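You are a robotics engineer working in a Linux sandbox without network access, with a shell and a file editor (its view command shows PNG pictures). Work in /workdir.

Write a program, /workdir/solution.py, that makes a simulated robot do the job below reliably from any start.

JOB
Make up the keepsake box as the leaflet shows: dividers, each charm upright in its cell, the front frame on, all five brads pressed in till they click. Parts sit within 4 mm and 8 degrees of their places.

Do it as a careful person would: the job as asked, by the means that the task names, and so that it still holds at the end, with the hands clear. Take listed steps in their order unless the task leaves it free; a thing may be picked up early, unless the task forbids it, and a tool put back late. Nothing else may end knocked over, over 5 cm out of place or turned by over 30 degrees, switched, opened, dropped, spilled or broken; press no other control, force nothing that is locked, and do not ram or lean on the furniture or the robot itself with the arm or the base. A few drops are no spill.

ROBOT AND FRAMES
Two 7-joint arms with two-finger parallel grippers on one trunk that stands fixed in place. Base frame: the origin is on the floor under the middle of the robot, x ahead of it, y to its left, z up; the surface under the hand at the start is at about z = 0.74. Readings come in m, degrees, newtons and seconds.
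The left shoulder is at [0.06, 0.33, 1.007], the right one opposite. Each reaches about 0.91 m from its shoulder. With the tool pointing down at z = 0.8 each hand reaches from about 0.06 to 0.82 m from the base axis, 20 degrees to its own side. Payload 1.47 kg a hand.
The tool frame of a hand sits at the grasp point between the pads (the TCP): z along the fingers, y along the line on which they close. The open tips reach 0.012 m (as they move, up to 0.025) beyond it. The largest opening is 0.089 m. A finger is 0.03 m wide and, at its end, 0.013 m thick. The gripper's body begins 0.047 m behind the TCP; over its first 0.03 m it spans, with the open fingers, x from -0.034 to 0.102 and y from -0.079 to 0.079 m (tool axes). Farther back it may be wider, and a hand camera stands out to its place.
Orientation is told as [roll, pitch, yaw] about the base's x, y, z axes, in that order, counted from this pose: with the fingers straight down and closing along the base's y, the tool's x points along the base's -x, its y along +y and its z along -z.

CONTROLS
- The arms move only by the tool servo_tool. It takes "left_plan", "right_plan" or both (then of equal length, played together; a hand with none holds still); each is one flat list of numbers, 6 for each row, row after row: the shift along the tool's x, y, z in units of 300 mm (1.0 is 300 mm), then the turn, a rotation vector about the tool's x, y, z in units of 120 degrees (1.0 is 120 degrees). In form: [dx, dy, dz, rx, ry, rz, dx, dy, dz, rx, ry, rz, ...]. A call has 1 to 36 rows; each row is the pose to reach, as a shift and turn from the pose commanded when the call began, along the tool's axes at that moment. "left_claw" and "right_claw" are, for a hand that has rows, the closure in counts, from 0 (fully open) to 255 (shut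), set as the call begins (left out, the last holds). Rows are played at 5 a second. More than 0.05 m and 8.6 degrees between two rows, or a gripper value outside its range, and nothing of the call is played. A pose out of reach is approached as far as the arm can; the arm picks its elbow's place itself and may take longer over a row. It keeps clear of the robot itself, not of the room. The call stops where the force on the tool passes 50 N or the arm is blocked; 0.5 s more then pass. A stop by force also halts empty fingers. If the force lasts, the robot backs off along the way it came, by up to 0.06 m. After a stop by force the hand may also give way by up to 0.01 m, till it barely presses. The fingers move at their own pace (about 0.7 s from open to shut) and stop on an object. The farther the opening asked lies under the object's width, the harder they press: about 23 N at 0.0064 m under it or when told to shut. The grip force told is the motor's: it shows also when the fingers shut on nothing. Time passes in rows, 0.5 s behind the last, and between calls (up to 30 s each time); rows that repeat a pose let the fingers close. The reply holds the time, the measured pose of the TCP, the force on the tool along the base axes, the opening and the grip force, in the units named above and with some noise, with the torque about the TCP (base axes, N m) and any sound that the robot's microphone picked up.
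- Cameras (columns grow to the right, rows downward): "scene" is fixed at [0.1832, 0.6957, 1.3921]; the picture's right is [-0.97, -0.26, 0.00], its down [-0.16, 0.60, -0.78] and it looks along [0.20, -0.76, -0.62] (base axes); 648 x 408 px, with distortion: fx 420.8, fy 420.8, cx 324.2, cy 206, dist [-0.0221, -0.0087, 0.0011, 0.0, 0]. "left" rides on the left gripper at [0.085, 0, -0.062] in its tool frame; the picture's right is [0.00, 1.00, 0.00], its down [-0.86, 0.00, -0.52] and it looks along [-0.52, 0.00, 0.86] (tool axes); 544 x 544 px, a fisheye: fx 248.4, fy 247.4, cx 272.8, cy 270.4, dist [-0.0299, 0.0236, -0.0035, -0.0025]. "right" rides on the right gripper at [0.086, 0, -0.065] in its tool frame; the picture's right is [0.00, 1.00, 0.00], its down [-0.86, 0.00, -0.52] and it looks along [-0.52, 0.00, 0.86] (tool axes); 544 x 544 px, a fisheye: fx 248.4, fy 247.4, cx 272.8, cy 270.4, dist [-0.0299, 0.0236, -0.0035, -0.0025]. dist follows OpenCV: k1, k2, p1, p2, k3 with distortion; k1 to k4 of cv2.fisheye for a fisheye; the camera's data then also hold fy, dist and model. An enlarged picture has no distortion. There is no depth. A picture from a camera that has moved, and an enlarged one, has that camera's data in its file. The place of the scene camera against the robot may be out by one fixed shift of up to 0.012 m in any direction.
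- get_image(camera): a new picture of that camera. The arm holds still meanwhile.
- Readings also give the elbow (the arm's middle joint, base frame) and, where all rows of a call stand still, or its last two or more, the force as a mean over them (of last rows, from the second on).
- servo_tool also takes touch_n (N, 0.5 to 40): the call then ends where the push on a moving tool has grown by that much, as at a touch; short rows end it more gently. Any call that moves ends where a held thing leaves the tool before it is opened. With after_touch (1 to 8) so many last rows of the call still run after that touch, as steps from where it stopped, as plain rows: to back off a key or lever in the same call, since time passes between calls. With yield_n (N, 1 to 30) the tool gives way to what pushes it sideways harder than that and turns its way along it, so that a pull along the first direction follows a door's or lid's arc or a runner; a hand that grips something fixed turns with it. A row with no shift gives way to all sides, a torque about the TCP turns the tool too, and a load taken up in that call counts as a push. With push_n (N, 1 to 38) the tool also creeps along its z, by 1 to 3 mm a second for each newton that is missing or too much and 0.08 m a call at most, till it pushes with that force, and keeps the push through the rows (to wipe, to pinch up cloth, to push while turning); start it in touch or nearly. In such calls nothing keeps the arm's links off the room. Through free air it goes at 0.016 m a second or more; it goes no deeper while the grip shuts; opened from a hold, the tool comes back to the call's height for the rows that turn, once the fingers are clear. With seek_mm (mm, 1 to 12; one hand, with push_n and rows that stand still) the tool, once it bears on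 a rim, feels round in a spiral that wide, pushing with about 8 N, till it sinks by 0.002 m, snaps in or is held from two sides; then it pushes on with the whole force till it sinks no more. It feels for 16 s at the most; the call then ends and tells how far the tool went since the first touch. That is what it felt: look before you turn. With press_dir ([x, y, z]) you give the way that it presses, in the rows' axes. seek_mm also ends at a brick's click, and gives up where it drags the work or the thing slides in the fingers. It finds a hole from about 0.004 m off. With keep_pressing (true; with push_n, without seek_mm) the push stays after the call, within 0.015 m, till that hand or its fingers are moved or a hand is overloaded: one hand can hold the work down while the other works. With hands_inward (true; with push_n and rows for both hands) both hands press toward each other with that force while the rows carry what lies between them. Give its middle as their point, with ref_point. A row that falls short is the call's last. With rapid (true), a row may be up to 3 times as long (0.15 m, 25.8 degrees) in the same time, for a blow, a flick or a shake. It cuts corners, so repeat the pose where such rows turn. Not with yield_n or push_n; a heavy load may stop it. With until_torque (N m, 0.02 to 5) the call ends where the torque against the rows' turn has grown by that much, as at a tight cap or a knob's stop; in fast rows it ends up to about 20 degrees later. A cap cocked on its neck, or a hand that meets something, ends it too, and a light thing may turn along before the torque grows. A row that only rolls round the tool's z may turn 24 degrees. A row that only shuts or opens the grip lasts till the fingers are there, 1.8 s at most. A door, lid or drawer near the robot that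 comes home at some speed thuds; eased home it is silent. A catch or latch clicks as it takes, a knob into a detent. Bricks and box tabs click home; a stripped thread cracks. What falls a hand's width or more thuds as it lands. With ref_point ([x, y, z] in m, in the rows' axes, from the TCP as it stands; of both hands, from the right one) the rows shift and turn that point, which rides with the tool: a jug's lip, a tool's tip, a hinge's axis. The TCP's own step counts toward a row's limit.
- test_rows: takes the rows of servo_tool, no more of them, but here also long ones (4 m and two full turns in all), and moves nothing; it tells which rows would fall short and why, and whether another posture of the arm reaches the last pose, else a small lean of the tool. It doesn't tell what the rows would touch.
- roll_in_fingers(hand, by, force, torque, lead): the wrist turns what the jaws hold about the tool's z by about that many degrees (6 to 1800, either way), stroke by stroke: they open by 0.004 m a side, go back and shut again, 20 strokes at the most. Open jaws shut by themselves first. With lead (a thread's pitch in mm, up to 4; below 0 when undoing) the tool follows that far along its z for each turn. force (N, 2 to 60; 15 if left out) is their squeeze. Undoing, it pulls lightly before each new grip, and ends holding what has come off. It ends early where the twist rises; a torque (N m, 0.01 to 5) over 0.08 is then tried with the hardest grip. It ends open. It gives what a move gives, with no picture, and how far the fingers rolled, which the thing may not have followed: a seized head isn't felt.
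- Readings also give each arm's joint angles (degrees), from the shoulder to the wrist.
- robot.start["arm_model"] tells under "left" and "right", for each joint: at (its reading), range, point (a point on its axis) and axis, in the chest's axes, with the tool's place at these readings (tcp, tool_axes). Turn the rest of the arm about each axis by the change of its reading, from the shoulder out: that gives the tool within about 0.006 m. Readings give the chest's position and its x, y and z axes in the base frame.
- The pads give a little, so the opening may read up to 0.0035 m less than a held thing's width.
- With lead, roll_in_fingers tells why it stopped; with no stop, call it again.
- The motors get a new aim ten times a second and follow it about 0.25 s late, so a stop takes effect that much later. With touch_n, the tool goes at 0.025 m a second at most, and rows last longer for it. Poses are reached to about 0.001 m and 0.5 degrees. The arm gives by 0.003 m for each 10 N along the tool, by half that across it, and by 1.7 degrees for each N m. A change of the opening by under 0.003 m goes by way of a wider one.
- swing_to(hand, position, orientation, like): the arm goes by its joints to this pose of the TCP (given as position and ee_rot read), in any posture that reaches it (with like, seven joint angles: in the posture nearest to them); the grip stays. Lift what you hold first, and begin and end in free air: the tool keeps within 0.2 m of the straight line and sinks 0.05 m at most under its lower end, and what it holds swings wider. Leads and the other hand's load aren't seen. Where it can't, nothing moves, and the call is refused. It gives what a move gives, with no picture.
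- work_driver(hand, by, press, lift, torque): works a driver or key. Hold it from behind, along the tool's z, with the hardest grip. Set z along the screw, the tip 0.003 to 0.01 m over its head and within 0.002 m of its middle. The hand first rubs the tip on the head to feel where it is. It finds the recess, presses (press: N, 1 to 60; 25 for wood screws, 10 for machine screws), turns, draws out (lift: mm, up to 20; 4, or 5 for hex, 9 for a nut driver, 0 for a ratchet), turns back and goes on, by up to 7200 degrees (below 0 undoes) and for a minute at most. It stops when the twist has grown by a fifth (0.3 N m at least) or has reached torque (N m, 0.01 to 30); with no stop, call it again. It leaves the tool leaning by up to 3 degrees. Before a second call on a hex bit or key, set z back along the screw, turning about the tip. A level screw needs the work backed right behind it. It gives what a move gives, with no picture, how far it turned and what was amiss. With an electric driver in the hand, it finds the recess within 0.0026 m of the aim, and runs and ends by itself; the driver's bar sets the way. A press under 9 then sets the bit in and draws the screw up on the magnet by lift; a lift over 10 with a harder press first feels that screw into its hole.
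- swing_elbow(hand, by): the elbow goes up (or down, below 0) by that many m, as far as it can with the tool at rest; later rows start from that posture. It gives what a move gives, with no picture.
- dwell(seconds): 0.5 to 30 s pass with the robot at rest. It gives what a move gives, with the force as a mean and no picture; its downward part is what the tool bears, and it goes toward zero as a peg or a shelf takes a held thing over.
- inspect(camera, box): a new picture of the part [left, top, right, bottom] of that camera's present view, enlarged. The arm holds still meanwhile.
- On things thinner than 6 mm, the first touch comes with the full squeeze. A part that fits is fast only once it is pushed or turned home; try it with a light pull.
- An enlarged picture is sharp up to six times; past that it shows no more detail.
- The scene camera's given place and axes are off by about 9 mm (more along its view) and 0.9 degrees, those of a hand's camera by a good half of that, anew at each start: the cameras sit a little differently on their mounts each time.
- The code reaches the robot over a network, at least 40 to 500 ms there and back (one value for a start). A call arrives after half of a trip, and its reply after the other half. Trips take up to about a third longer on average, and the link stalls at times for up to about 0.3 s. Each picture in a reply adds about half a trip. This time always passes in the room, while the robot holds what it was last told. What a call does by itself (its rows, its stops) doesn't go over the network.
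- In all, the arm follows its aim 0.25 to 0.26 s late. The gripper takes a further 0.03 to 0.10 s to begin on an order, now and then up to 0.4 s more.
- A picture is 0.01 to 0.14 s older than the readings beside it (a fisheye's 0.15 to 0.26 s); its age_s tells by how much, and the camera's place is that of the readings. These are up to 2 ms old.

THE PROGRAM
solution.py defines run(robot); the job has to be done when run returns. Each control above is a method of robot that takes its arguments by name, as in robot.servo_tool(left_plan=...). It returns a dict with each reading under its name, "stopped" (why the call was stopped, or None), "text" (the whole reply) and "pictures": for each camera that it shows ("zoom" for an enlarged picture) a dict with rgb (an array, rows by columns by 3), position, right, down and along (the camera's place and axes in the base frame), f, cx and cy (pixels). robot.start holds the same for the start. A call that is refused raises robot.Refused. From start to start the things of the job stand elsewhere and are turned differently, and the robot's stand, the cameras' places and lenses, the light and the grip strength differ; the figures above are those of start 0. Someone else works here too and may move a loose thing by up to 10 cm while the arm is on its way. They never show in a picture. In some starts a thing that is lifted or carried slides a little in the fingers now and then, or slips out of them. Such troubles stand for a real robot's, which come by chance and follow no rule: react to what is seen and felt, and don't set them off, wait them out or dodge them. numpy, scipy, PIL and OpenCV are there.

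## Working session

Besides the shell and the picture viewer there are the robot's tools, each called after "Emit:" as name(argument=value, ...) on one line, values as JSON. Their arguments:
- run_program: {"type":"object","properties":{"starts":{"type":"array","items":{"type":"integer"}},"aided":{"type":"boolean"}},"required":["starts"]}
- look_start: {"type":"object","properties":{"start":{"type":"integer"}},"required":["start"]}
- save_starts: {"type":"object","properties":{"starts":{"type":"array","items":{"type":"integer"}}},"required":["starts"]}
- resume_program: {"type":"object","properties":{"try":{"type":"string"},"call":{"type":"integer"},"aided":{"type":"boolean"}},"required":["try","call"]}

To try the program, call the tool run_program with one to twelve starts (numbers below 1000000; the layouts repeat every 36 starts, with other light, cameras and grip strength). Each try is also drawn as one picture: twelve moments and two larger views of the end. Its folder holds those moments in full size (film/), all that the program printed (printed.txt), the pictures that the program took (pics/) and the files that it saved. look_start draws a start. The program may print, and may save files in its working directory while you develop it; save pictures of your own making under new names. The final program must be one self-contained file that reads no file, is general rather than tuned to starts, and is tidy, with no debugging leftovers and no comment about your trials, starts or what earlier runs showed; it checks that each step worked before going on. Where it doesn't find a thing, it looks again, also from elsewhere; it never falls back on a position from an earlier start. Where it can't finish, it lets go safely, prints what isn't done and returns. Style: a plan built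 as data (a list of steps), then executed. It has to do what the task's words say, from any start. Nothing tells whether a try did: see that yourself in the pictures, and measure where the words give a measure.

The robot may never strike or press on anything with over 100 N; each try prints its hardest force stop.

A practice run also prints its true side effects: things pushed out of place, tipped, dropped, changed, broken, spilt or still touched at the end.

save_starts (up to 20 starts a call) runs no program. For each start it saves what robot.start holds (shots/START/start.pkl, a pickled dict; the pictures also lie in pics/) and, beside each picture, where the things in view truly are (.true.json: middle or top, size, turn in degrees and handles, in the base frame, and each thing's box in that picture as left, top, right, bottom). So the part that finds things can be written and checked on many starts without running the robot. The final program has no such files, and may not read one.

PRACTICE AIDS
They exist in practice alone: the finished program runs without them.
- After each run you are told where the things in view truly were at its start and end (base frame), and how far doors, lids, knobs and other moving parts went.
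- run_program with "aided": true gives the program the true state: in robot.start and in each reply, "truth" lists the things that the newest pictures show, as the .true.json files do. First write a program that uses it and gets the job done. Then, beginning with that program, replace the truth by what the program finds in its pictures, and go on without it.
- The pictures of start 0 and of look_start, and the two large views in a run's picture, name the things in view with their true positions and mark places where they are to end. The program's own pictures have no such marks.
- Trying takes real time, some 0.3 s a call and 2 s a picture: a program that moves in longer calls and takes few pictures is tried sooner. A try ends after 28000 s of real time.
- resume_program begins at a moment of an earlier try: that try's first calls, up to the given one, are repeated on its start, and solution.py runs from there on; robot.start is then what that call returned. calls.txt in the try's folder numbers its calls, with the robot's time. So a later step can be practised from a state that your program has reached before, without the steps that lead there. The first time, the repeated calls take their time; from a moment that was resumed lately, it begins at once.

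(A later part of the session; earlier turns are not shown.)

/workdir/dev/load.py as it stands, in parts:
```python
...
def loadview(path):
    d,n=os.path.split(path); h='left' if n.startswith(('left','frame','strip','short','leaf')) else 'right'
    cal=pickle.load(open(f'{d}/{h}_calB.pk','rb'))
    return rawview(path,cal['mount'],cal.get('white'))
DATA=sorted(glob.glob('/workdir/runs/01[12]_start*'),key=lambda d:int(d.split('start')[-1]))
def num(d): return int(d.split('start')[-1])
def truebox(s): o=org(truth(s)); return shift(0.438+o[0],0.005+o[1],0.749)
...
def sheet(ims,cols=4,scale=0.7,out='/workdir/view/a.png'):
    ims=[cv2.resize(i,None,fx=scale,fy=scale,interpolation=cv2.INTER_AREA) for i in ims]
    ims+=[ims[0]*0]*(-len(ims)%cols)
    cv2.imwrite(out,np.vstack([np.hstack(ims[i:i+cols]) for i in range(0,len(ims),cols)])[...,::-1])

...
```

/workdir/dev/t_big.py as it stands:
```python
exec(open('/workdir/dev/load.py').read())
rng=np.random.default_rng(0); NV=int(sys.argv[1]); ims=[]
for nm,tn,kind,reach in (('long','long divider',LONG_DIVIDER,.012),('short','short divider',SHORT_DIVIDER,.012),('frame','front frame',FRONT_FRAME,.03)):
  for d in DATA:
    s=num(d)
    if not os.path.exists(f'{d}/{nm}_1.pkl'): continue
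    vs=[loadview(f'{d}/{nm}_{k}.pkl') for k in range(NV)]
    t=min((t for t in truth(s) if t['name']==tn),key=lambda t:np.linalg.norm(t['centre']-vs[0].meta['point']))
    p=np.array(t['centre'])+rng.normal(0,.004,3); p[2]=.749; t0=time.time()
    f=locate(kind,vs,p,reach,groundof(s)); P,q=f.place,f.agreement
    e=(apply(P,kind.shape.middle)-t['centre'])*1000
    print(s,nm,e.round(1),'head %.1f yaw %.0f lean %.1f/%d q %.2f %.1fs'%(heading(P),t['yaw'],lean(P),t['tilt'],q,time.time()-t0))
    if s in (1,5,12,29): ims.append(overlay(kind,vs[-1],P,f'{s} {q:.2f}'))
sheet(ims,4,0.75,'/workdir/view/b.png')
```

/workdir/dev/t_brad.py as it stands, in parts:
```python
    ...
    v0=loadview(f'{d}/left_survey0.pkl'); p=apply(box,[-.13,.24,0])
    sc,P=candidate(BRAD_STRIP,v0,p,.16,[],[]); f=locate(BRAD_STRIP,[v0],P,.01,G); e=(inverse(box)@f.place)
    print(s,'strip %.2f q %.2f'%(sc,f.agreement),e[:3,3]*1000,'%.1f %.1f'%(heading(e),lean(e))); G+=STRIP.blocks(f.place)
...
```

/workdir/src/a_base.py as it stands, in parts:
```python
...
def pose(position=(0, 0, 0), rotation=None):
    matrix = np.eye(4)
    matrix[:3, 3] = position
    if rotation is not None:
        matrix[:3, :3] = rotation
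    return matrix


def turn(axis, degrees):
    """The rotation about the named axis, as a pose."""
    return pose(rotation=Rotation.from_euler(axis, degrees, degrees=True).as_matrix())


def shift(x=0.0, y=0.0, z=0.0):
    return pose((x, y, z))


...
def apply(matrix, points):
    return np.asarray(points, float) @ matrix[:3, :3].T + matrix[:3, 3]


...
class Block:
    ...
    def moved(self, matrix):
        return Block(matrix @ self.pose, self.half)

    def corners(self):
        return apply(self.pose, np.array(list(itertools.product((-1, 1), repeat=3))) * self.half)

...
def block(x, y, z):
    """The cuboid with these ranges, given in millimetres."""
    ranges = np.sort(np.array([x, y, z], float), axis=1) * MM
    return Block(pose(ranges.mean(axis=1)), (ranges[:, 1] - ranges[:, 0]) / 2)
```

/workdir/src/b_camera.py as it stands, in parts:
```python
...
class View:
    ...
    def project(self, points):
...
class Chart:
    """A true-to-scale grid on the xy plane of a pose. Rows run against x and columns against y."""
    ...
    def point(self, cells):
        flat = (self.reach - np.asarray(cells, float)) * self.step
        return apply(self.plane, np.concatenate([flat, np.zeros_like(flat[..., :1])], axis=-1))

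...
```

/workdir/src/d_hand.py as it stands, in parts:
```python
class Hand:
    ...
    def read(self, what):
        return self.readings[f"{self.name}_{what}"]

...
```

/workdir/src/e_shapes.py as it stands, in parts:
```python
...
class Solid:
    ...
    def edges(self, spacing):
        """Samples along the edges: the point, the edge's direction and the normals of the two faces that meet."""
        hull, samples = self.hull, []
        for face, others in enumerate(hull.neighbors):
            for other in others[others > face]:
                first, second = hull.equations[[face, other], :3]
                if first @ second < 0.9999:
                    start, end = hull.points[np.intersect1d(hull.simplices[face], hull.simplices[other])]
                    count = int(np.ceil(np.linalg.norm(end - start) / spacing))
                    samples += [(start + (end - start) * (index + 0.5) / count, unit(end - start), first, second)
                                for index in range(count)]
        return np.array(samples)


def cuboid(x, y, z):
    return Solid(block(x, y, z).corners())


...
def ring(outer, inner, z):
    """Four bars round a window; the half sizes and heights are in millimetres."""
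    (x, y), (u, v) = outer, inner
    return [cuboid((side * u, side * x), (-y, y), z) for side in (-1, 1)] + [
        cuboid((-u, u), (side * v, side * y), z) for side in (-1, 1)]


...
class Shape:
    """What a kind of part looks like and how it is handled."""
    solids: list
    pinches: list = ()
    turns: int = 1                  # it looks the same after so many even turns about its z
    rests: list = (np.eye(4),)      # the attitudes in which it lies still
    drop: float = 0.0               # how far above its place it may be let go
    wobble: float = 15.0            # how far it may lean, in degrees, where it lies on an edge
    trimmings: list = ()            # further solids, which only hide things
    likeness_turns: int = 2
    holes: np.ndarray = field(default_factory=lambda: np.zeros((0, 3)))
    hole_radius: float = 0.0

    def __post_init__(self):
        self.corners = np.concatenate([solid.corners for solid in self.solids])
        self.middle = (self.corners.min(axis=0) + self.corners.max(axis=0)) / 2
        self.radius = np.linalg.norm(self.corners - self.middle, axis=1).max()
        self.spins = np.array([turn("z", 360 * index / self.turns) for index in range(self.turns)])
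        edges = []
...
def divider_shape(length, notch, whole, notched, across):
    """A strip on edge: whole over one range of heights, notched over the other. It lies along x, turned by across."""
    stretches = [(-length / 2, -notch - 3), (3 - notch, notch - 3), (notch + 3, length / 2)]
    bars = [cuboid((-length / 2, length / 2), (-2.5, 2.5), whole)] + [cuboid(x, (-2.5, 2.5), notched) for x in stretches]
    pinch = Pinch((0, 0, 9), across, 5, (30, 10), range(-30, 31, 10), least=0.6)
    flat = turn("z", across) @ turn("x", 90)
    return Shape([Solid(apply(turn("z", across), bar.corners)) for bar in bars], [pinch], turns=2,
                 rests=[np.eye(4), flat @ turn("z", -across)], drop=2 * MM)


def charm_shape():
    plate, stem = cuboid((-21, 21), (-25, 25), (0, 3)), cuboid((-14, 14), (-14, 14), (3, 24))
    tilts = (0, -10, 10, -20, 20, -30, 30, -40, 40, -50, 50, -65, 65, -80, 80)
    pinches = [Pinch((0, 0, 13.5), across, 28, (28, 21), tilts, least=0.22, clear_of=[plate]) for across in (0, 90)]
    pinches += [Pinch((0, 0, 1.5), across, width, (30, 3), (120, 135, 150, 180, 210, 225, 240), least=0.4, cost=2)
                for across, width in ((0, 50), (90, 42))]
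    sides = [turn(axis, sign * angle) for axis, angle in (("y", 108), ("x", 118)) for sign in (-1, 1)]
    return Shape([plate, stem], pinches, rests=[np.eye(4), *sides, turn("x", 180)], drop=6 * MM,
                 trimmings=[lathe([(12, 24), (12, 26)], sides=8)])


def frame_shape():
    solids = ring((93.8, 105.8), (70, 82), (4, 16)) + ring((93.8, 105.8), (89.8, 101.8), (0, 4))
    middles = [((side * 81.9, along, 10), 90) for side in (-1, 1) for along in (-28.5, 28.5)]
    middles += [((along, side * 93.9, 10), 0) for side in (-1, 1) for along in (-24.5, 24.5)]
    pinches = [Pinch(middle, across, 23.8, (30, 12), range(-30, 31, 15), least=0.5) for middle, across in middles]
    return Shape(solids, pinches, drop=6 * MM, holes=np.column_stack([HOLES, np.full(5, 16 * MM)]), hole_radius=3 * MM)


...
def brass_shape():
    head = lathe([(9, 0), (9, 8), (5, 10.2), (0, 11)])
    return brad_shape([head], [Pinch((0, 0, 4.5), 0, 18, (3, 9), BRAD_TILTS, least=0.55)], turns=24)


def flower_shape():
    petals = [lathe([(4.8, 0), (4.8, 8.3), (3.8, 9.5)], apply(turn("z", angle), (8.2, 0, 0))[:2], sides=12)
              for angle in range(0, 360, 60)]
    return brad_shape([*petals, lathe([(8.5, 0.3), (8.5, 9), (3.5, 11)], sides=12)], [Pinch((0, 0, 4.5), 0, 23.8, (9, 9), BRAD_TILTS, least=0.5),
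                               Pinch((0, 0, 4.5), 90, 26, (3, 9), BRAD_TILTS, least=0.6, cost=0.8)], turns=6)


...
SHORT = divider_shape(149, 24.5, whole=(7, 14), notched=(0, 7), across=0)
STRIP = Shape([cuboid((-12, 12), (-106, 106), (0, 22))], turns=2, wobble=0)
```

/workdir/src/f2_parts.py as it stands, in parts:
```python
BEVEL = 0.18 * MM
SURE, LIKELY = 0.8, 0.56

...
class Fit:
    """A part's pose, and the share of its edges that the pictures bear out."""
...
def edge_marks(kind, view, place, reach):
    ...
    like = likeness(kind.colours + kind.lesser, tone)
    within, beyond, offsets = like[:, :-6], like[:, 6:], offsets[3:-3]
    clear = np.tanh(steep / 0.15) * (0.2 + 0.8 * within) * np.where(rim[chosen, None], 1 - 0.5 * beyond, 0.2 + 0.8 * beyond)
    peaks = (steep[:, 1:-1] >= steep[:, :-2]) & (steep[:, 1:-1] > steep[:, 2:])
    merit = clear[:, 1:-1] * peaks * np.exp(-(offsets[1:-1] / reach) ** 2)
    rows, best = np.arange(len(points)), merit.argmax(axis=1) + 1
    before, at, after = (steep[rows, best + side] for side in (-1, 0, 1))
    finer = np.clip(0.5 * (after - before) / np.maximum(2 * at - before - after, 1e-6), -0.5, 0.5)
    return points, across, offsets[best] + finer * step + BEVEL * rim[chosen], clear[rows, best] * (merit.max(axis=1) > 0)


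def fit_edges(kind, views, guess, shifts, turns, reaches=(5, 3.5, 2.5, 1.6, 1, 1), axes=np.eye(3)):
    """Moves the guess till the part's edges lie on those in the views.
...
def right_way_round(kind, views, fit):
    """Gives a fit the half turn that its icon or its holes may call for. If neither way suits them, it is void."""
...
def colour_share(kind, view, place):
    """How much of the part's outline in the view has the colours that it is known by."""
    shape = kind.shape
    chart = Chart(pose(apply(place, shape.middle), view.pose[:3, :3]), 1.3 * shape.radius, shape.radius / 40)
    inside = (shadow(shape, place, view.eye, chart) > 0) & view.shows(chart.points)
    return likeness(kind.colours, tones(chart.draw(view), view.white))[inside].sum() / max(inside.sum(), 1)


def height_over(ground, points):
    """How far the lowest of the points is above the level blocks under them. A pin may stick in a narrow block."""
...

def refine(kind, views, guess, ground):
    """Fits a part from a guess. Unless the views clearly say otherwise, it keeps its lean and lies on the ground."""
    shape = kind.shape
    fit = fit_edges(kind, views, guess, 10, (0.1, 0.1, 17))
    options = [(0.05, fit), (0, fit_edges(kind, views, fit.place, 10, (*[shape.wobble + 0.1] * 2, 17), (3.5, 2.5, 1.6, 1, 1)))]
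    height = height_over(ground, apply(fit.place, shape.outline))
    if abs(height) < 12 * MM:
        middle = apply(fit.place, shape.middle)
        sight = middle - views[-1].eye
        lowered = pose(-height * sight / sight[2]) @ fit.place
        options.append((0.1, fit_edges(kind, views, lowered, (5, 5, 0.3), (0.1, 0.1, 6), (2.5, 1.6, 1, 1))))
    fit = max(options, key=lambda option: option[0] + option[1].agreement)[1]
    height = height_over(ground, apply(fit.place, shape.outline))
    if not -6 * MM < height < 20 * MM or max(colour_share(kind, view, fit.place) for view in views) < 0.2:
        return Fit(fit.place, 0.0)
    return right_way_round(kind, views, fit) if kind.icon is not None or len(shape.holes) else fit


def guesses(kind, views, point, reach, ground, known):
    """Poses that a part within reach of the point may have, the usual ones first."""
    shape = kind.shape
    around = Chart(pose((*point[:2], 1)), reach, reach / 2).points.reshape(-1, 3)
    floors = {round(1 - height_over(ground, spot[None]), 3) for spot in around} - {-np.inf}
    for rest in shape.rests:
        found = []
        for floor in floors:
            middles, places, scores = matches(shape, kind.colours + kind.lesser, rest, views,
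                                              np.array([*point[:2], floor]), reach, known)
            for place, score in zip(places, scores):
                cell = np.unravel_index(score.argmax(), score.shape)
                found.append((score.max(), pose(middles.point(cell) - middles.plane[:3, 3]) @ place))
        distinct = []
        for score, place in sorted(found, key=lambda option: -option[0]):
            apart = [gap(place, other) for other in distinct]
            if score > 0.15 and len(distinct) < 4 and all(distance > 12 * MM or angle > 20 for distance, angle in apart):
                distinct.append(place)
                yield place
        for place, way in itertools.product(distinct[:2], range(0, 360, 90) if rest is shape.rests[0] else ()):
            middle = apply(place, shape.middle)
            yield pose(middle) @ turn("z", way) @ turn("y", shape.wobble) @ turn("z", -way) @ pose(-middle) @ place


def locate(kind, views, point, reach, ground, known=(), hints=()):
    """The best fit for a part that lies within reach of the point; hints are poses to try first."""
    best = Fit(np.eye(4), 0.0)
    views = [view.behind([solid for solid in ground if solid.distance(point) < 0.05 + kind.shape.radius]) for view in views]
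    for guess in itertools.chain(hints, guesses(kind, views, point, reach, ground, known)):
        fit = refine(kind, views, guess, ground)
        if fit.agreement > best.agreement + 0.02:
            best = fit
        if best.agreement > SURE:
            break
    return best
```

```bash
cd /workdir; python3 - <<'E'
import re
def sub(f,a,b):
    s=open(f).read(); assert s.count(a)==1,(f,a,s.count(a)); open(f,'w').write(s.replace(a,b))
f='src/f2_parts.py'
sub(f,"BEVEL = 0.18 * MM\n","")
sub(f," + BEVEL * rim[chosen]","")
sub(f,"(5, 5, 0.3), (0.1, 0.1, 6), (2.5, 1.6, 1, 1))))","(5, 5, 0.3), (0.1, 0.1, 6), (3.5, 2.5, 1.6, 1, 1))))")
sub(f,"""    height = height_over(ground, apply(fit.place, shape.outline))
    if not -6 * MM < height < 20 * MM or max(colour_share(kind, view, fit.place) for view in views) < 0.2:
        return Fit(fit.place, 0.0)
""","""    height = height_over(ground, apply(fit.place, shape.outline))
    if not -6 * MM < height < 25 * MM or max(colour_share(kind, view, fit.place) for view in views) < 0.2:
        return Fit(fit.place, 0.0)
    fit.agreement -= 10 * max(0.0, height - 3 * MM)
""")
sub(f,"""    around = Chart(pose((*point[:2], 1)), reach, reach / 2).points.reshape(-1, 3)
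    floors = {round(1 - height_over(ground, spot[None]), 3) for spot in around} - {-np.inf}
""","""    around = Chart(pose((*point[:2], 1)), reach, reach / 2).points.reshape(-1, 3)
    floors = {round(1 - height_over([solid], around), 3) for solid in ground} - {-np.inf}
""")
sub(f,"range(0, 360, 90) if rest is shape.rests[0] else ())","range(0, 360, 90) if shape.wobble else ())")
f='src/e_shapes.py'
sub(f,"count = int(np.ceil(np.linalg.norm(end - start) / spacing))","count = max(int(np.ceil(np.linalg.norm(end - start) / spacing)), 4 * int(spacing > 2 * MM))")
sub(f,"cuboid((-21, 21), (-25, 25), (0, 3)), cuboid((-14, 14), (-14, 14), (3, 24))","cuboid((-20.8, 20.8), (-24.8, 24.8), (0, 3)), cuboid((-13.8, 13.8), (-13.8, 13.8), (3, 23.9))")
sub(f,"[(9, 0), (9, 8), (5, 10.2), (0, 11)]","[(9, 0), (9, 7.7), (5, 10.1), (0, 11)]")
E
cat dev/t_charm.py; (python3 dev/t_charm.py 1 3 > /tmp/c.txt 2>&1 &); sed -i 's/f=locate(BRAD_STRIP,\[v0\],P,.01,G)/f=locate(BRAD_STRIP,[v0],P,.012,G)/' dev/t_brad.py; python3 dev/t_brad.py 2; cat /tmp/c.txt
```

```text
exec(open('/workdir/dev/load.py').read())
rng=np.random.default_rng(0); rows=[]; bad=[]; t0=time.time(); NV=int(sys.argv[1])
for d in DATA[::int(sys.argv[2])]:
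    s=num(d)
    for t in truth(s):
        if 'mount' not in t['name']: continue
        n=t['name'].split()[0]; kind=CHARMS[[c.split()[0] for c in CH].index(n)]
        if not os.path.exists(f'{d}/{n}_1.pkl'): continue
        vs=[loadview(f'{d}/{n}_{k}.pkl') for k in range(NV)]
        p=np.array(t['centre'])+rng.normal(0,.004,3); p[2]=.745
        f=locate(kind,vs,p,0.02,groundof(s)); P,q=f.place,f.agreement
        m=360/kind.shape.turns
        e=(apply(P,[0,0,.013])-t['centre'])*1000; dy=(heading(P)-t['yaw']-90+m/2)%m-m/2; dt=lean(P)-t['tilt']
        ic=[icon_likeness(kind,vs[0],P@turn('z',a)) for a in (0,180)]; oth=max(icon_likeness(k,vs[0],P@turn('z',a)) for k in CHARMS if k is not kind for a in (0,180))
        rows.append([*e,dy,dt,q,t['tilt'],*ic,oth,CHARMS.index(kind)])
        if q<0.6 or (t['tilt']==0 and np.abs(e).max()>1.3) or abs(dy)>3 or abs(dt)>3:
            print(s,n,np.round(rows[-1],2)); bad+=[overlay(kind,v,P,f'{s} {q:.2f}') for v in vs]
rows=np.array(rows); f=rows[rows[:,6]==0]; print(len(rows),'median',np.median(f,0),'\nstd',f.std(0),'q pct',np.percentile(rows[:,5],[1,10,50]),'%.2fs each'%((time.time()-t0)/len(rows)))
g=rows[rows[:,6]>0]; print('tilted',len(g),np.median(g,0),g.std(0))
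for i in range(9):
    r=rows[rows[:,10]==i]; print(CH[i],'min icon %.2f, min margin %.2f, other %.2f, q %.2f'%(r[:,7].min(),(r[:,7]-r[:,8]).min(),r[:,9].max(),r[:,5].min()))
if bad: sheet(bad[:12])
1 strip 0.58 q 0.72 [-157.5773  241.1599   11.0972] 179.8 0.0
   flower brad 0.48 q 0.61 [-157.4  240.7   31.1] lean 169 10.7s
   brass brad 0.73 q 0.40 [-157.   149.7   34.3] lean 162 5.7s
   brass brad 0.72 q 0.37 [-157.2  199.    35.7] lean 165 5.4s
   brass brad 0.71 q 0.40 [-157.4  291.8   34. ] lean 168 5.7s
   brass brad 0.68 q 0.49 [-157.6  336.1   30.4] lean 166 5.3s
2 strip 0.59 q 0.74 [-156.7829  240.6563    8.3089] 180.0 0.0
   flower brad 0.63 q 0.80 [-157.   240.7   29.2] lean 173 5.3s
   brass brad 0.81 q 0.78 [-157.   288.    28.4] lean 177 5.9s
   brass brad 0.78 q 0.68 [-156.9  334.1   28.9] lean 165 5.5s
   brass brad 0.67 q 0.77 [-157.2  194.    28.9] lean 180 5.8s
   brass brad 0.62 q 0.76 [-107.9  158.1   11. ] lean 180 5.4s
4 strip 0.68 q 0.59 [-157.7623  241.7441    0.009 ] 0.2 0.0
   flower brad 0.59 q 0.76 [-157.6  241.1   21.3] lean 6 11.8s
   brass brad 0.38 q 0.77 [-146.   365.2    0.5] lean 99 5.7s
5 strip 0.61 q 0.57 [-157.6008  241.7544    0.0002] -0.4 0.0
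   flower brad 0.61 q 0.91 [-157.3  241.2   20.3] lean 0 0.7s
   brass brad 0.82 q 0.95 [-157.5  193.9   20.4] lean 0 0.4s
   brass brad 0.68 q 0.93 [-157.1  335.1   20.6] lean 0 0.5s
9 strip 0.64 q 0.50 [-157.5347  241.9919   -0.0061] -0.1 0.0
   brass brad 0.70 q 0.95 [-157.1  146.9   20.6] lean 0 0.5s
   brass brad 0.66 q 0.81 [-174.3  188.7   19.4] lean 6 0.4s
10 strip 0.65 q 0.64 [-157.4901  241.4942   12.5504] 179.9 0.0
   flower brad 0.52 q 0.48 [-157.1  241.4   33.4] lean 166 10.8s
   brass brad 0.70 q 0.34 [-156.5  202.3   36.5] lean 83 5.5s
   brass brad 0.68 q 0.39 [-159.   337.7   35. ] lean 164 6.5s
   brass brad 0.68 q 0.33 [-153.9  293.1   39. ] lean 180 5.7s
   unseen 0.60 [0.4793 0.1028 0.7708]
12 strip 0.58 q 0.73 [-157.6466  241.7227    3.687 ] 179.6 0.0
   flower brad 0.51 q 0.74 [-157.   241.3   29.3] lean 180 11.5s
   brass brad 0.74 q 0.79 [-157.3  194.7   27.5] lean 163 5.1s
   brass brad 0.73 q 0.75 [-157.3  147.7   27.7] lean 165 4.8s
   brass brad 0.72 q 0.79 [-157.2  288.9   27.9] lean 165 4.9s
   brass brad 0.61 q 0.87 [-171.2  328.4   20.8] lean 0 0.4s
14 strip 0.69 q 0.51 [-157.4832  242.1241   -0.0094] -0.2 0.0
   unseen 0.23 [0.5382 0.3181 0.7727]
25 strip 0.63 q 0.67 [-157.8636  241.117    12.5444] 0.1 0.0
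   flower brad 0.51 q 0.49 [-157.   240.6   34.4] lean 180 11.1s
   brass brad 0.68 q 0.29 [-152.7  202.2   45. ] lean 165 6.8s
   brass brad 0.66 q 0.43 [-155.3  148.1   31.8] lean 172 5.0s
   brass brad 0.65 q 0.39 [-153.7  293.1   37.8] lean 166 10.0s
   brass brad 0.58 q 0.84 [-158.8  349.8   21.3] lean 6 0.9s
27 strip 0.59 q 0.71 [-155.9448  237.1018   -5.839 ] -179.9 0.0
   brass brad 0.69 q 0.85 [-157.6  335.4   20.5] lean 0 1.0s
   brass brad 0.66 q 0.89 [-157.3  288.3   20.5] lean 0 0.8s
   unseen 0.51 [0.5098 0.1474 0.7708]
29 strip 0.60 q 0.53 [-156.8752  240.4881    0.0001] 0.0 0.0
   flower brad 0.60 q 0.83 [-157.2  241.3   21.3] lean 5 1.9s
   brass brad 0.81 q 0.87 [-156.8  288.    20.6] lean 0 0.6s
   brass brad 0.79 q 0.88 [-157.   335.    20.7] lean 0 0.6s
31 strip 0.67 q 0.53 [-157.5333  241.5999    0.0102] 0.1 0.0
   flower brad 0.61 q 0.78 [-157.4  241.2   21.4] lean 4 15.7s
   brass brad 0.38 q 0.55 [-211.8  124.5   13.8] lean 17 9.1s
35 strip 0.74 q 0.64 [-155.8595  238.3959    1.4985] 0.1 0.0
   flower brad 0.47 q 0.73 [-121.   245.9   12.4] lean 90 14.8s
   brass brad 0.79 q 0.69 [-156.9  334.9   28.5] lean 177 9.9s
   brass brad 0.78 q 0.83 [-143.1  288.7   21. ] lean 4 1.1s
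   brass brad 0.72 q 0.76 [-156.7  194.6   28. ] lean 162 9.7s
   brass brad 0.54 q 0.70 [-110.2  150.    11. ] lean 180 6.9s
2 [-0.3291  0.0385 -0.9084  0.793   0.6476  8.5133  1.    ] [0.0857 0.0171 0.263  0.0454 0.022  6.7882 0.    ] [-0.4148  0.0214 -1.1714  0.7476  0.6255  1.7252  1.    ]
17 [-0.0799  0.1473 -0.8982  0.91    0.7136  0.6229  4.    ] [0.1513 0.1489 0.1605 0.025  0.0371 0.3089 0.    ] [-0.3114 -0.0803 -1.1293  0.8609  0.648   0.3731  4.    ]
45 median [ 0.0085  0.0555  0.0318 -0.131   0.0054  0.8991  0.      0.9732  0.7078  0.5901  4.    ] 
std [0.2653 0.3155 0.1165 0.3225 0.3566 0.0491 0.     0.0455 0.2027 0.1691 2.6363] q pct [0.7696 0.8235 0.8983] 1.04s each
tilted 5 [-0.1833  0.1594  0.1736  0.1611 -0.8435  0.8863 12.      0.9541  0.4988  0.5157  3.    ] [0.3707 0.3593 0.7808 0.2191 0.5093 0.0534 2.2271 0.0333 0.1634 0.173  2.0976]
blue snowflake min icon 0.82, min margin 0.00, other 0.61, q 0.84
yellow balloon min icon 0.97, min margin 0.20, other 0.85, q 0.80
green bird min icon 0.95, min margin 0.48, other 0.62, q 0.82
pink cat min icon 0.97, min margin 0.29, other 0.83, q 0.87
red heart min icon 0.94, min margin 0.60, other 0.61, q 0.82
cream birdcage min icon 0.96, min margin 0.19, other 0.87, q 0.74
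teal key min icon 0.86, min margin 0.42, other 0.52, q 0.86
purple flower min icon 0.83, min margin 0.01, other 0.55, q 0.84
orange camera min icon 0.95, min margin 0.07, other 0.56, q 0.89
```

```bash
cd /workdir; python3 - <<'E'
def sub(f,a,b):
    s=open(f).read(); assert s.count(a)==1,(f,a,s.count(a)); open(f,'w').write(s.replace(a,b))
f='src/f2_parts.py'
s=open(f).read(); i=s.index('def refine('); j=s.index('def guesses(')
s=s[:i]+'''def refine(kind, views, guess, ground):
    """Fits a part from a guess. Unless the views clearly say otherwise, it keeps its lean and lies on the ground."""
    shape, finely = kind.shape, (3.5, 2.5, 1.6, 1, 1)
    fit = fit_edges(kind, views, guess, (10, 10, 10 if shape.wobble else 0.3), (0.1, 0.1, 17))
    options = [(0.05, fit)]
    if shape.wobble:
        options.append((0, fit_edges(kind, views, fit.place, 10, (shape.wobble, shape.wobble, 17), finely)))
        height = height_over(ground, apply(fit.place, shape.outline))
        if abs(height) < 15 * MM:
            sight = apply(fit.place, shape.middle) - views[-1].eye
            lowered = pose(-height * sight / sight[2]) @ fit.place
            options.append((0.1, fit_edges(kind, views, lowered, (5, 5, 0.3), (0.1, 0.1, 6), finely)))
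    for _, fit in options:
        height = height_over(ground, apply(fit.place, shape.outline))
        fit.agreement -= 10 * max(0.0, height - 3 * MM) + (height < -6 * MM)
    fit = max(options, key=lambda option: option[0] + option[1].agreement)[1]
    if fit.agreement <= 0 or max(colour_share(kind, view, fit.place) for view in views) < 0.2:
        return Fit(fit.place, 0.0)
    return right_way_round(kind, views, fit) if kind.icon is not None or len(shape.holes) else fit


'''+s[j:]
open(f,'w').write(s)
f='src/e_shapes.py'
sub(f,"[(9, 0), (9, 7.7), (5, 10.1), (0, 11)]","[(8.85, 0), (8.85, 7.7), (5, 10), (0, 10.8)]")
sub(f,"[(4.8, 0), (4.8, 8.3), (3.8, 9.5)]","[(4.65, 0), (4.65, 8.2), (3.7, 9.4)]")
E
(python3 dev/t_big.py 1 > /tmp/c.txt 2>&1 &); python3 dev/t_brad.py 2; cat /tmp/c.txt
```

```text
1 strip 0.58 q 0.10 [-164.3579  249.2256   -0.0005] 165.8 0.0
2 strip 0.59 q 0.11 [-162.8177  236.9879    0.0024] 8.9 0.0
   brass brad 0.63 q 0.76 [-108.   158.1   10.8] lean 180 7.5s
4 strip 0.68 q 0.11 [-151.6694  242.1439   -0.0001] 7.3 0.0
   brass brad 0.39 q 0.79 [-146.1  365.2    0.8] lean 97 7.1s
5 strip 0.61 q 0.11 [-152.8763  242.5936   -0.001 ] 7.6 0.0
   flower brad 0.63 q 0.86 [-157.6  241.2   20.7] lean 4 1.3s
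   brass brad 0.84 q 0.91 [-157.5  193.9   20.7] lean 0 0.6s
9 strip 0.64 q 0.11 [-155.564   248.6274   -0.0004] 167.5 0.0
   brass brad 0.66 q 0.98 [-174.1  189.    19.9] lean 9 1.2s
10 strip 0.65 q 0.00 [-588.   -5. -749.] 0.0 0.0
   unseen 0.60 [0.4793 0.1028 0.7707]
12 strip 0.58 q 0.00 [-588.   45. -749.] 0.0 0.0
   brass brad 0.73 q 0.95 [-157.2  147.3   20.8] lean 0 0.4s
   brass brad 0.61 q 0.87 [-171.1  328.4   21.1] lean 0 1.6s
14 strip 0.69 q 0.00 [-638.  -55. -749.] 0.0 0.0
   unseen 0.23 [0.54   0.3181 0.7727]
25 strip 0.63 q 0.10 [-153.7208  252.5065   -0.0002] 7.8 0.0
   brass brad 0.58 q 0.87 [-158.9  350.    21. ] lean 7 0.6s
27 strip 0.59 q 0.11 [-163.6923  240.4672   -0.0007] 8.1 0.0
   unseen 0.54 [0.5098 0.1474 0.7707]
29 strip 0.60 q 0.09 [-152.931   234.6601    0.001 ] 170.8 0.0
31 strip 0.67 q 0.10 [-152.5643  250.7896   -0.0002] 12.4 0.0
   brass brad 0.38 q 0.49 [-210.1  127.1   16.8] lean 15 6.3s
35 strip 0.74 q 0.53 [-156.3849  234.3753   -0.001 ] 0.1 0.0
   flower brad 0.49 q 0.75 [-121.   246.    12.6] lean 90 10.8s
   brass brad 0.80 q 0.82 [-143.4  289.    21.3] lean 7 0.8s
   brass brad 0.55 q 0.68 [-110.2  150.    10.8] lean 180 6.8s
10 [-0.0954  0.1558 -0.3513  0.797   0.5857  8.0103  1.    ] [0.1456 0.1309 0.2113 0.0158 0.0619 8.2328 0.    ] [-0.4087 -0.0201 -0.7344  0.7644  0.4836  0.499   1.    ]
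40 [-0.0785  0.167  -0.7416  0.9051  0.7229  0.6545  4.    ] [0.1642 0.1899 0.33   0.0432 0.0443 0.4624 0.    ] [-0.5237 -0.1965 -1.1801  0.8088  0.6545  0.3034  4.    ]
1 long [0.1 0.1 0. ] head -0.4 yaw -90 lean 0.0/0 q 0.93 1.3s
2 long [0.5 0.  0. ] head 0.1 yaw -90 lean 0.0/0 q 0.82 2.3s
4 long [-0.2 -0.  -0. ] head -0.2 yaw -90 lean 0.0/0 q 0.91 0.9s
5 long [ 0.1  0.5 -0. ] head -0.0 yaw -90 lean 0.0/0 q 0.92 0.7s
9 long [-0.  -0.1 -0. ] head 0.1 yaw -90 lean 0.0/0 q 0.87 0.7s
10 long [0.6 0.4 0. ] head 0.0 yaw -90 lean 0.0/0 q 0.90 0.7s
12 long [ 0.3  0.4 -0. ] head -0.1 yaw -90 lean 0.0/0 q 0.93 1.4s
14 long [-0.1  0.3 -0. ] head -0.0 yaw -90 lean 0.0/0 q 0.92 0.7s
25 long [-0.   0.3 -0. ] head 0.1 yaw -90 lean 0.0/0 q 0.94 0.9s
27 long [ 0.1  0.7 -0. ] head 0.1 yaw -90 lean 0.0/0 q 0.90 1.3s
29 long [0.4 0.3 0. ] head 0.1 yaw -90 lean 0.0/0 q 0.93 1.5s
31 long [ 0.2 -0.  -0. ] head -179.9 yaw -90 lean 0.0/0 q 0.87 1.0s
35 long [-0.3  0.3 -0. ] head -0.1 yaw -90 lean 0.0/0 q 0.93 3.7s
1 short [ 0.2 -0.   0. ] head 89.9 yaw -90 lean 0.0/180 q 0.92 0.7s
2 short [-0.   0.3  0. ] head 89.9 yaw -90 lean 0.0/180 q 0.95 1.2s
4 short [ 0.1 -0.1 -0. ] head 90.1 yaw -90 lean 0.0/180 q 0.91 1.6s
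5 short [-0.   0.3  0. ] head 89.8 yaw -90 lean 0.0/180 q 0.93 0.9s
9 short [ 0.1  0.1 -0. ] head 90.2 yaw -90 lean 0.0/180 q 0.91 0.9s
10 short [-0.1  0.6  0. ] head 90.0 yaw -90 lean 0.0/180 q 0.89 1.3s
12 short [ 0.   0.2 -0. ] head 89.7 yaw -90 lean 0.0/180 q 0.90 2.7s
14 short [-0.3  0.4 -0. ] head 89.9 yaw -90 lean 0.0/180 q 0.93 2.8s
25 short [-0.1  0.2 -0. ] head 90.2 yaw -90 lean 0.0/180 q 0.90 1.6s
27 short [-0.1  0.3 -0. ] head 90.2 yaw -90 lean 0.0/180 q 0.90 2.6s
29 short [-0.1 -0.2 -0. ] head 90.1 yaw -90 lean 0.0/180 q 0.88 0.7s
31 short [-0.2 -0.1  0. ] head 90.0 yaw -90 lean 0.0/180 q 0.88 1.0s
35 short [0.5 5.9 0. ] head 90.1 yaw -90 lean 0.0/180 q 0.81 0.9s
1 frame [-0.2  0.2 -0.1] head -0.2 yaw -90 lean 0.0/0 q 0.75 4.5s
2 frame [-0.3  0.5 -0.1] head 0.1 yaw -90 lean 0.0/0 q 0.78 5.5s
4 frame [-0.2  0.1 -0.8] head 0.2 yaw -90 lean 0.0/0 q 0.86 1.7s
5 frame [ 0.3  0.2 -0.1] head -75.7 yaw -165 lean 0.0/0 q 0.88 2.0s
9 frame [-0.2 -0.  -0.1] head 0.1 yaw -90 lean 0.0/0 q 0.85 1.9s
10 frame [-0.6  0.3 -0. ] head -0.1 yaw -90 lean 0.0/0 q 0.82 3.2s
12 frame [ 0.4  0.1 -0.8] head -0.4 yaw -90 lean 0.0/0 q 0.80 5.2s
14 frame [-0.   0.4 -0.1] head -0.1 yaw -90 lean 0.0/0 q 0.86 2.1s
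25 frame [-0.4  0.2 -0.2] head 0.1 yaw -90 lean 0.0/0 q 0.77 9.7s
27 frame [-0.   0.3 -0.8] head 0.1 yaw -90 lean 0.0/0 q 0.77 5.0s
29 frame [-0.3 -0.  -0.1] head 0.1 yaw -90 lean 0.0/0 q 0.74 3.6s
31 frame [-0.3  0.7 -0.1] head -0.0 yaw -90 lean 0.0/0 q 0.80 4.4s
35 frame [ 0.6  0.5 -0.1] head 0.1 yaw -90 lean 0.0/0 q 0.80 3.3s
```

```bash
cd /workdir; python3 - <<'E'
def sub(f,a,b):
    s=open(f).read(); assert s.count(a)==1,(f,a,s.count(a)); open(f,'w').write(s.replace(a,b))
f='src/f2_parts.py'
sub(f,"""    floors = {round(1 - height_over([solid], around), 3) for solid in ground} - {-np.inf}
""","""    broad = [solid for solid in ground if solid.half[:2].min() > 0.05]
    floors = {round(1 - height_over(solids, spot[None]), 3) for spot in around for solids in (broad, ground)} - {-np.inf}
""")
sub(f,"""        if best.agreement > SURE:
            break
    return best
""","""        if best.agreement > SURE:
            break
    slid = [refine(kind, views, best.place @ slide, ground) for slide in kind.shape.slides if best.agreement > 0.3]
    return max([best, *slid], key=lambda fit: fit.agreement)
""")
f='src/e_shapes.py'
sub(f,"""    likeness_turns: int = 2
""","""    slides: list = ()               # shifts after which it looks nearly the same
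    likeness_turns: int = 2
""")
sub(f,"""rests=[np.eye(4), flat @ turn("z", -across)], drop=2 * MM)""","""rests=[np.eye(4), flat @ turn("z", -across)], drop=2 * MM,
                 slides=[pose(apply(turn("z", across), (way * 6 * MM, 0, 0))) for way in (-1, 1)])""")
sub(f,"ring((93.8, 105.8), (70, 82), (4, 16)) + ring((93.8, 105.8), (89.8, 101.8), (0, 4))","ring((93.7, 105.7), (70.1, 82.1), (4, 15.9)) + ring((93.7, 105.7), (89.8, 101.8), (0, 4))")
sub(f,"STRIP = Shape([cuboid((-12, 12), (-106, 106), (0, 22))], turns=2, wobble=0)","STRIP = Shape([cuboid((-12, 12), (-106, 106), (0, 22))], turns=2, wobble=0, slides=[shift(y=-6 * MM), shift(y=6 * MM)])")
sub(f,"[(8.85, 0), (8.85, 7.7), (5, 10), (0, 10.8)]","[(8.8, 0), (8.8, 7.2), (5, 9.4), (0, 10.2)]")
E
(python3 dev/t_big.py 1 > /tmp/c.txt 2>&1 &); python3 dev/t_brad.py 2; cat /tmp/c.txt | tail -26
```

```text
1 strip 0.58 q 0.48 [-157.8929  241.7024    0.0059] 179.4 0.0
2 strip 0.59 q 0.55 [-156.8123  240.2539    0.005 ] 179.7 0.0
   brass brad 0.82 q 0.86 [-157.7  288.1   21.9] lean 5 0.3s
   brass brad 0.68 q 0.89 [-157.9  194.1   22.5] lean 6 0.4s
   brass brad 0.64 q 0.75 [-107.8  158.2   10.2] lean 180 4.1s
4 strip 0.68 q 0.59 [-157.7652  241.7028    0.0129] 0.2 0.0
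   brass brad 0.39 q 0.74 [-146.2  365.6    2.3] lean 90 11.0s
5 strip 0.61 q 0.57 [-157.6026  241.706    -0.0022] -0.4 0.0
   flower brad 0.63 q 0.92 [-157.3  241.2   20.7] lean 0 1.2s
9 strip 0.64 q 0.50 [-157.5325  241.9267   -0.0171] -0.1 0.0
   brass brad 0.68 q 0.88 [-174.3  188.8   20.3] lean 7 0.3s
10 strip 0.65 q 0.41 [-157.3915  241.7053    0.018 ] -179.7 0.0
   unseen 0.61 [0.4793 0.1028 0.7704]
12 strip 0.58 q 0.62 [-157.6229  241.8583    0.014 ] 179.4 0.0
   brass brad 0.61 q 0.83 [-171.   328.5   22. ] lean 0 0.3s
14 strip 0.69 q 0.52 [-157.4842  242.0956   -0.0133] -0.3 0.0
   unseen 0.23 [0.54   0.3181 0.7727]
   brass brad 0.78 q 0.88 [-157.8  194.3   22.5] lean 6 0.3s
25 strip 0.63 q 0.43 [-158.7591  241.5848    0.0001] 0.1 0.0
   brass brad 0.59 q 0.87 [-158.9  350.1   21.6] lean 7 0.7s
27 strip 0.59 q 0.60 [-157.1942  240.7794    0.0035] -179.8 0.0
   brass brad 0.68 q 0.92 [-156.6  194.3   22.2] lean 7 0.3s
   unseen 0.55 [0.5098 0.1457 0.7704]
29 strip 0.60 q 0.54 [-156.8891  240.5734   -0.0024] 0.0 0.0
   flower brad 0.62 q 0.84 [-156.9  240.8   21.5] lean 4 2.6s
31 strip 0.67 q 0.54 [-157.5233  241.5401    0.0174] 0.1 0.0
   brass brad 0.41 q 0.51 [-210.4  126.9   17.3] lean 15 5.4s
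35 strip 0.74 q 0.58 [-156.4074  240.7047   -0.0023] 0.1 0.0
   flower brad 0.49 q 0.75 [-121.   246.    12.6] lean 90 9.3s
   brass brad 0.81 q 0.81 [-142.9  288.8   21.4] lean 3 1.1s
   brass brad 0.56 q 0.68 [-110.1  149.9   10.2] lean 180 7.6s
9 [-0.1228  0.1536 -0.3398  0.7976  0.5821  4.1583  1.    ] [0.1256 0.1367 0.223  0.0161 0.0642 5.1498 0.    ] [-0.409  -0.0148 -0.735   0.7658  0.4836  0.4696  1.    ]
38 [-0.0774  0.1871 -0.2907  0.8945  0.7294  0.4073  4.    ] [0.1782 0.1797 0.2738 0.0393 0.0468 0.2149 0.    ] [-0.5163 -0.2053 -0.6955  0.8009  0.6557  0.2899  4.    ]
1 short [ 0.2 -0.   0. ] head 89.9 yaw -90 lean 0.0/180 q 0.92 1.0s
2 short [-0.   0.3  0. ] head 89.9 yaw -90 lean 0.0/180 q 0.95 0.9s
4 short [ 0.1 -0.1 -0. ] head 90.1 yaw -90 lean 0.0/180 q 0.91 0.6s
5 short [-0.   0.3  0. ] head 89.8 yaw -90 lean 0.0/180 q 0.94 1.0s
9 short [ 0.1  0.1 -0. ] head 90.2 yaw -90 lean 0.0/180 q 0.91 0.6s
10 short [-0.1  0.6  0. ] head 90.0 yaw -90 lean 0.0/180 q 0.89 0.6s
12 short [ 0.   0.2 -0. ] head 89.6 yaw -90 lean 0.0/180 q 0.90 0.6s
14 short [-0.3  0.4 -0. ] head 89.9 yaw -90 lean 0.0/180 q 0.93 0.7s
25 short [-0.1  0.2 -0. ] head 90.2 yaw -90 lean 0.0/180 q 0.90 0.9s
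27 short [-0.1  0.3 -0. ] head 90.2 yaw -90 lean 0.0/180 q 0.90 1.1s
29 short [-0.1 -0.2 -0. ] head 90.1 yaw -90 lean 0.0/180 q 0.88 0.6s
31 short [-0.2 -0.1  0. ] head 90.0 yaw -90 lean 0.0/180 q 0.88 0.6s
35 short [0.5 0.3 0. ] head 90.1 yaw -90 lean 0.0/180 q 0.88 0.6s
1 frame [-0.2  0.1 -0.1] head -0.2 yaw -90 lean 0.0/0 q 0.75 2.8s
2 frame [-0.3  0.5 -0.1] head 0.1 yaw -90 lean 0.0/0 q 0.83 1.0s
4 frame [-0.2  0.1 -0.7] head 0.2 yaw -90 lean 0.0/0 q 0.88 1.1s
5 frame [ 0.3  0.2 -0.1] head -75.8 yaw -165 lean 0.0/0 q 0.93 1.4s
9 frame [-0.2  0.  -0.1] head 0.1 yaw -90 lean 0.0/0 q 0.90 1.0s
10 frame [-0.5  0.3  0. ] head -0.1 yaw -90 lean 0.0/0 q 0.79 2.2s
12 frame [ 0.3  0.2 -0.2] head -0.4 yaw -90 lean 0.0/0 q 0.79 2.6s
14 frame [ 0.   0.4 -0.1] head -0.1 yaw -90 lean 0.0/0 q 0.92 1.3s
25 frame [-0.4  0.2 -0.1] head 0.1 yaw -90 lean 0.0/0 q 0.79 3.6s
27 frame [-0.1  0.4 -0.1] head 0.1 yaw -90 lean 0.0/0 q 0.75 6.1s
29 frame [-0.3  0.  -0.1] head 0.1 yaw -90 lean 0.0/0 q 0.79 5.1s
31 frame [-0.3  0.7 -0. ] head -0.0 yaw -90 lean 0.0/0 q 0.82 0.7s
35 frame [ 0.7  0.5 -0.1] head 0.1 yaw -90 lean 0.0/0 q 0.87 1.0s
```

```bash
cd /workdir; cat > /tmp/st.py <<'E'
exec(open('/workdir/dev/load.py').read())
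ims=[]
for d in (DATA[0],DATA[6]):
  for n in ('long_0','long_1','short_0','short_1'):
    v=loadview(f'{d}/{n}.pkl'); box=truebox(num(d)); im=v.rgb.copy()
    for x in (-139,-181):
      for y in ((-235-55,-235+55) if n[0]=='l' else (-55,55)):
        for c in block((x-9,x+9),(y-5,y+5),(0,9)).moved(box).corners(): cv2.circle(im,tuple(np.round(v.project(c)).astype(int).tolist()),2,(0,255,0),-1)
    ims.append(im)
sheet(ims,4,0.85)
E
python3 /tmp/st.py
```

```text
(no output)
```

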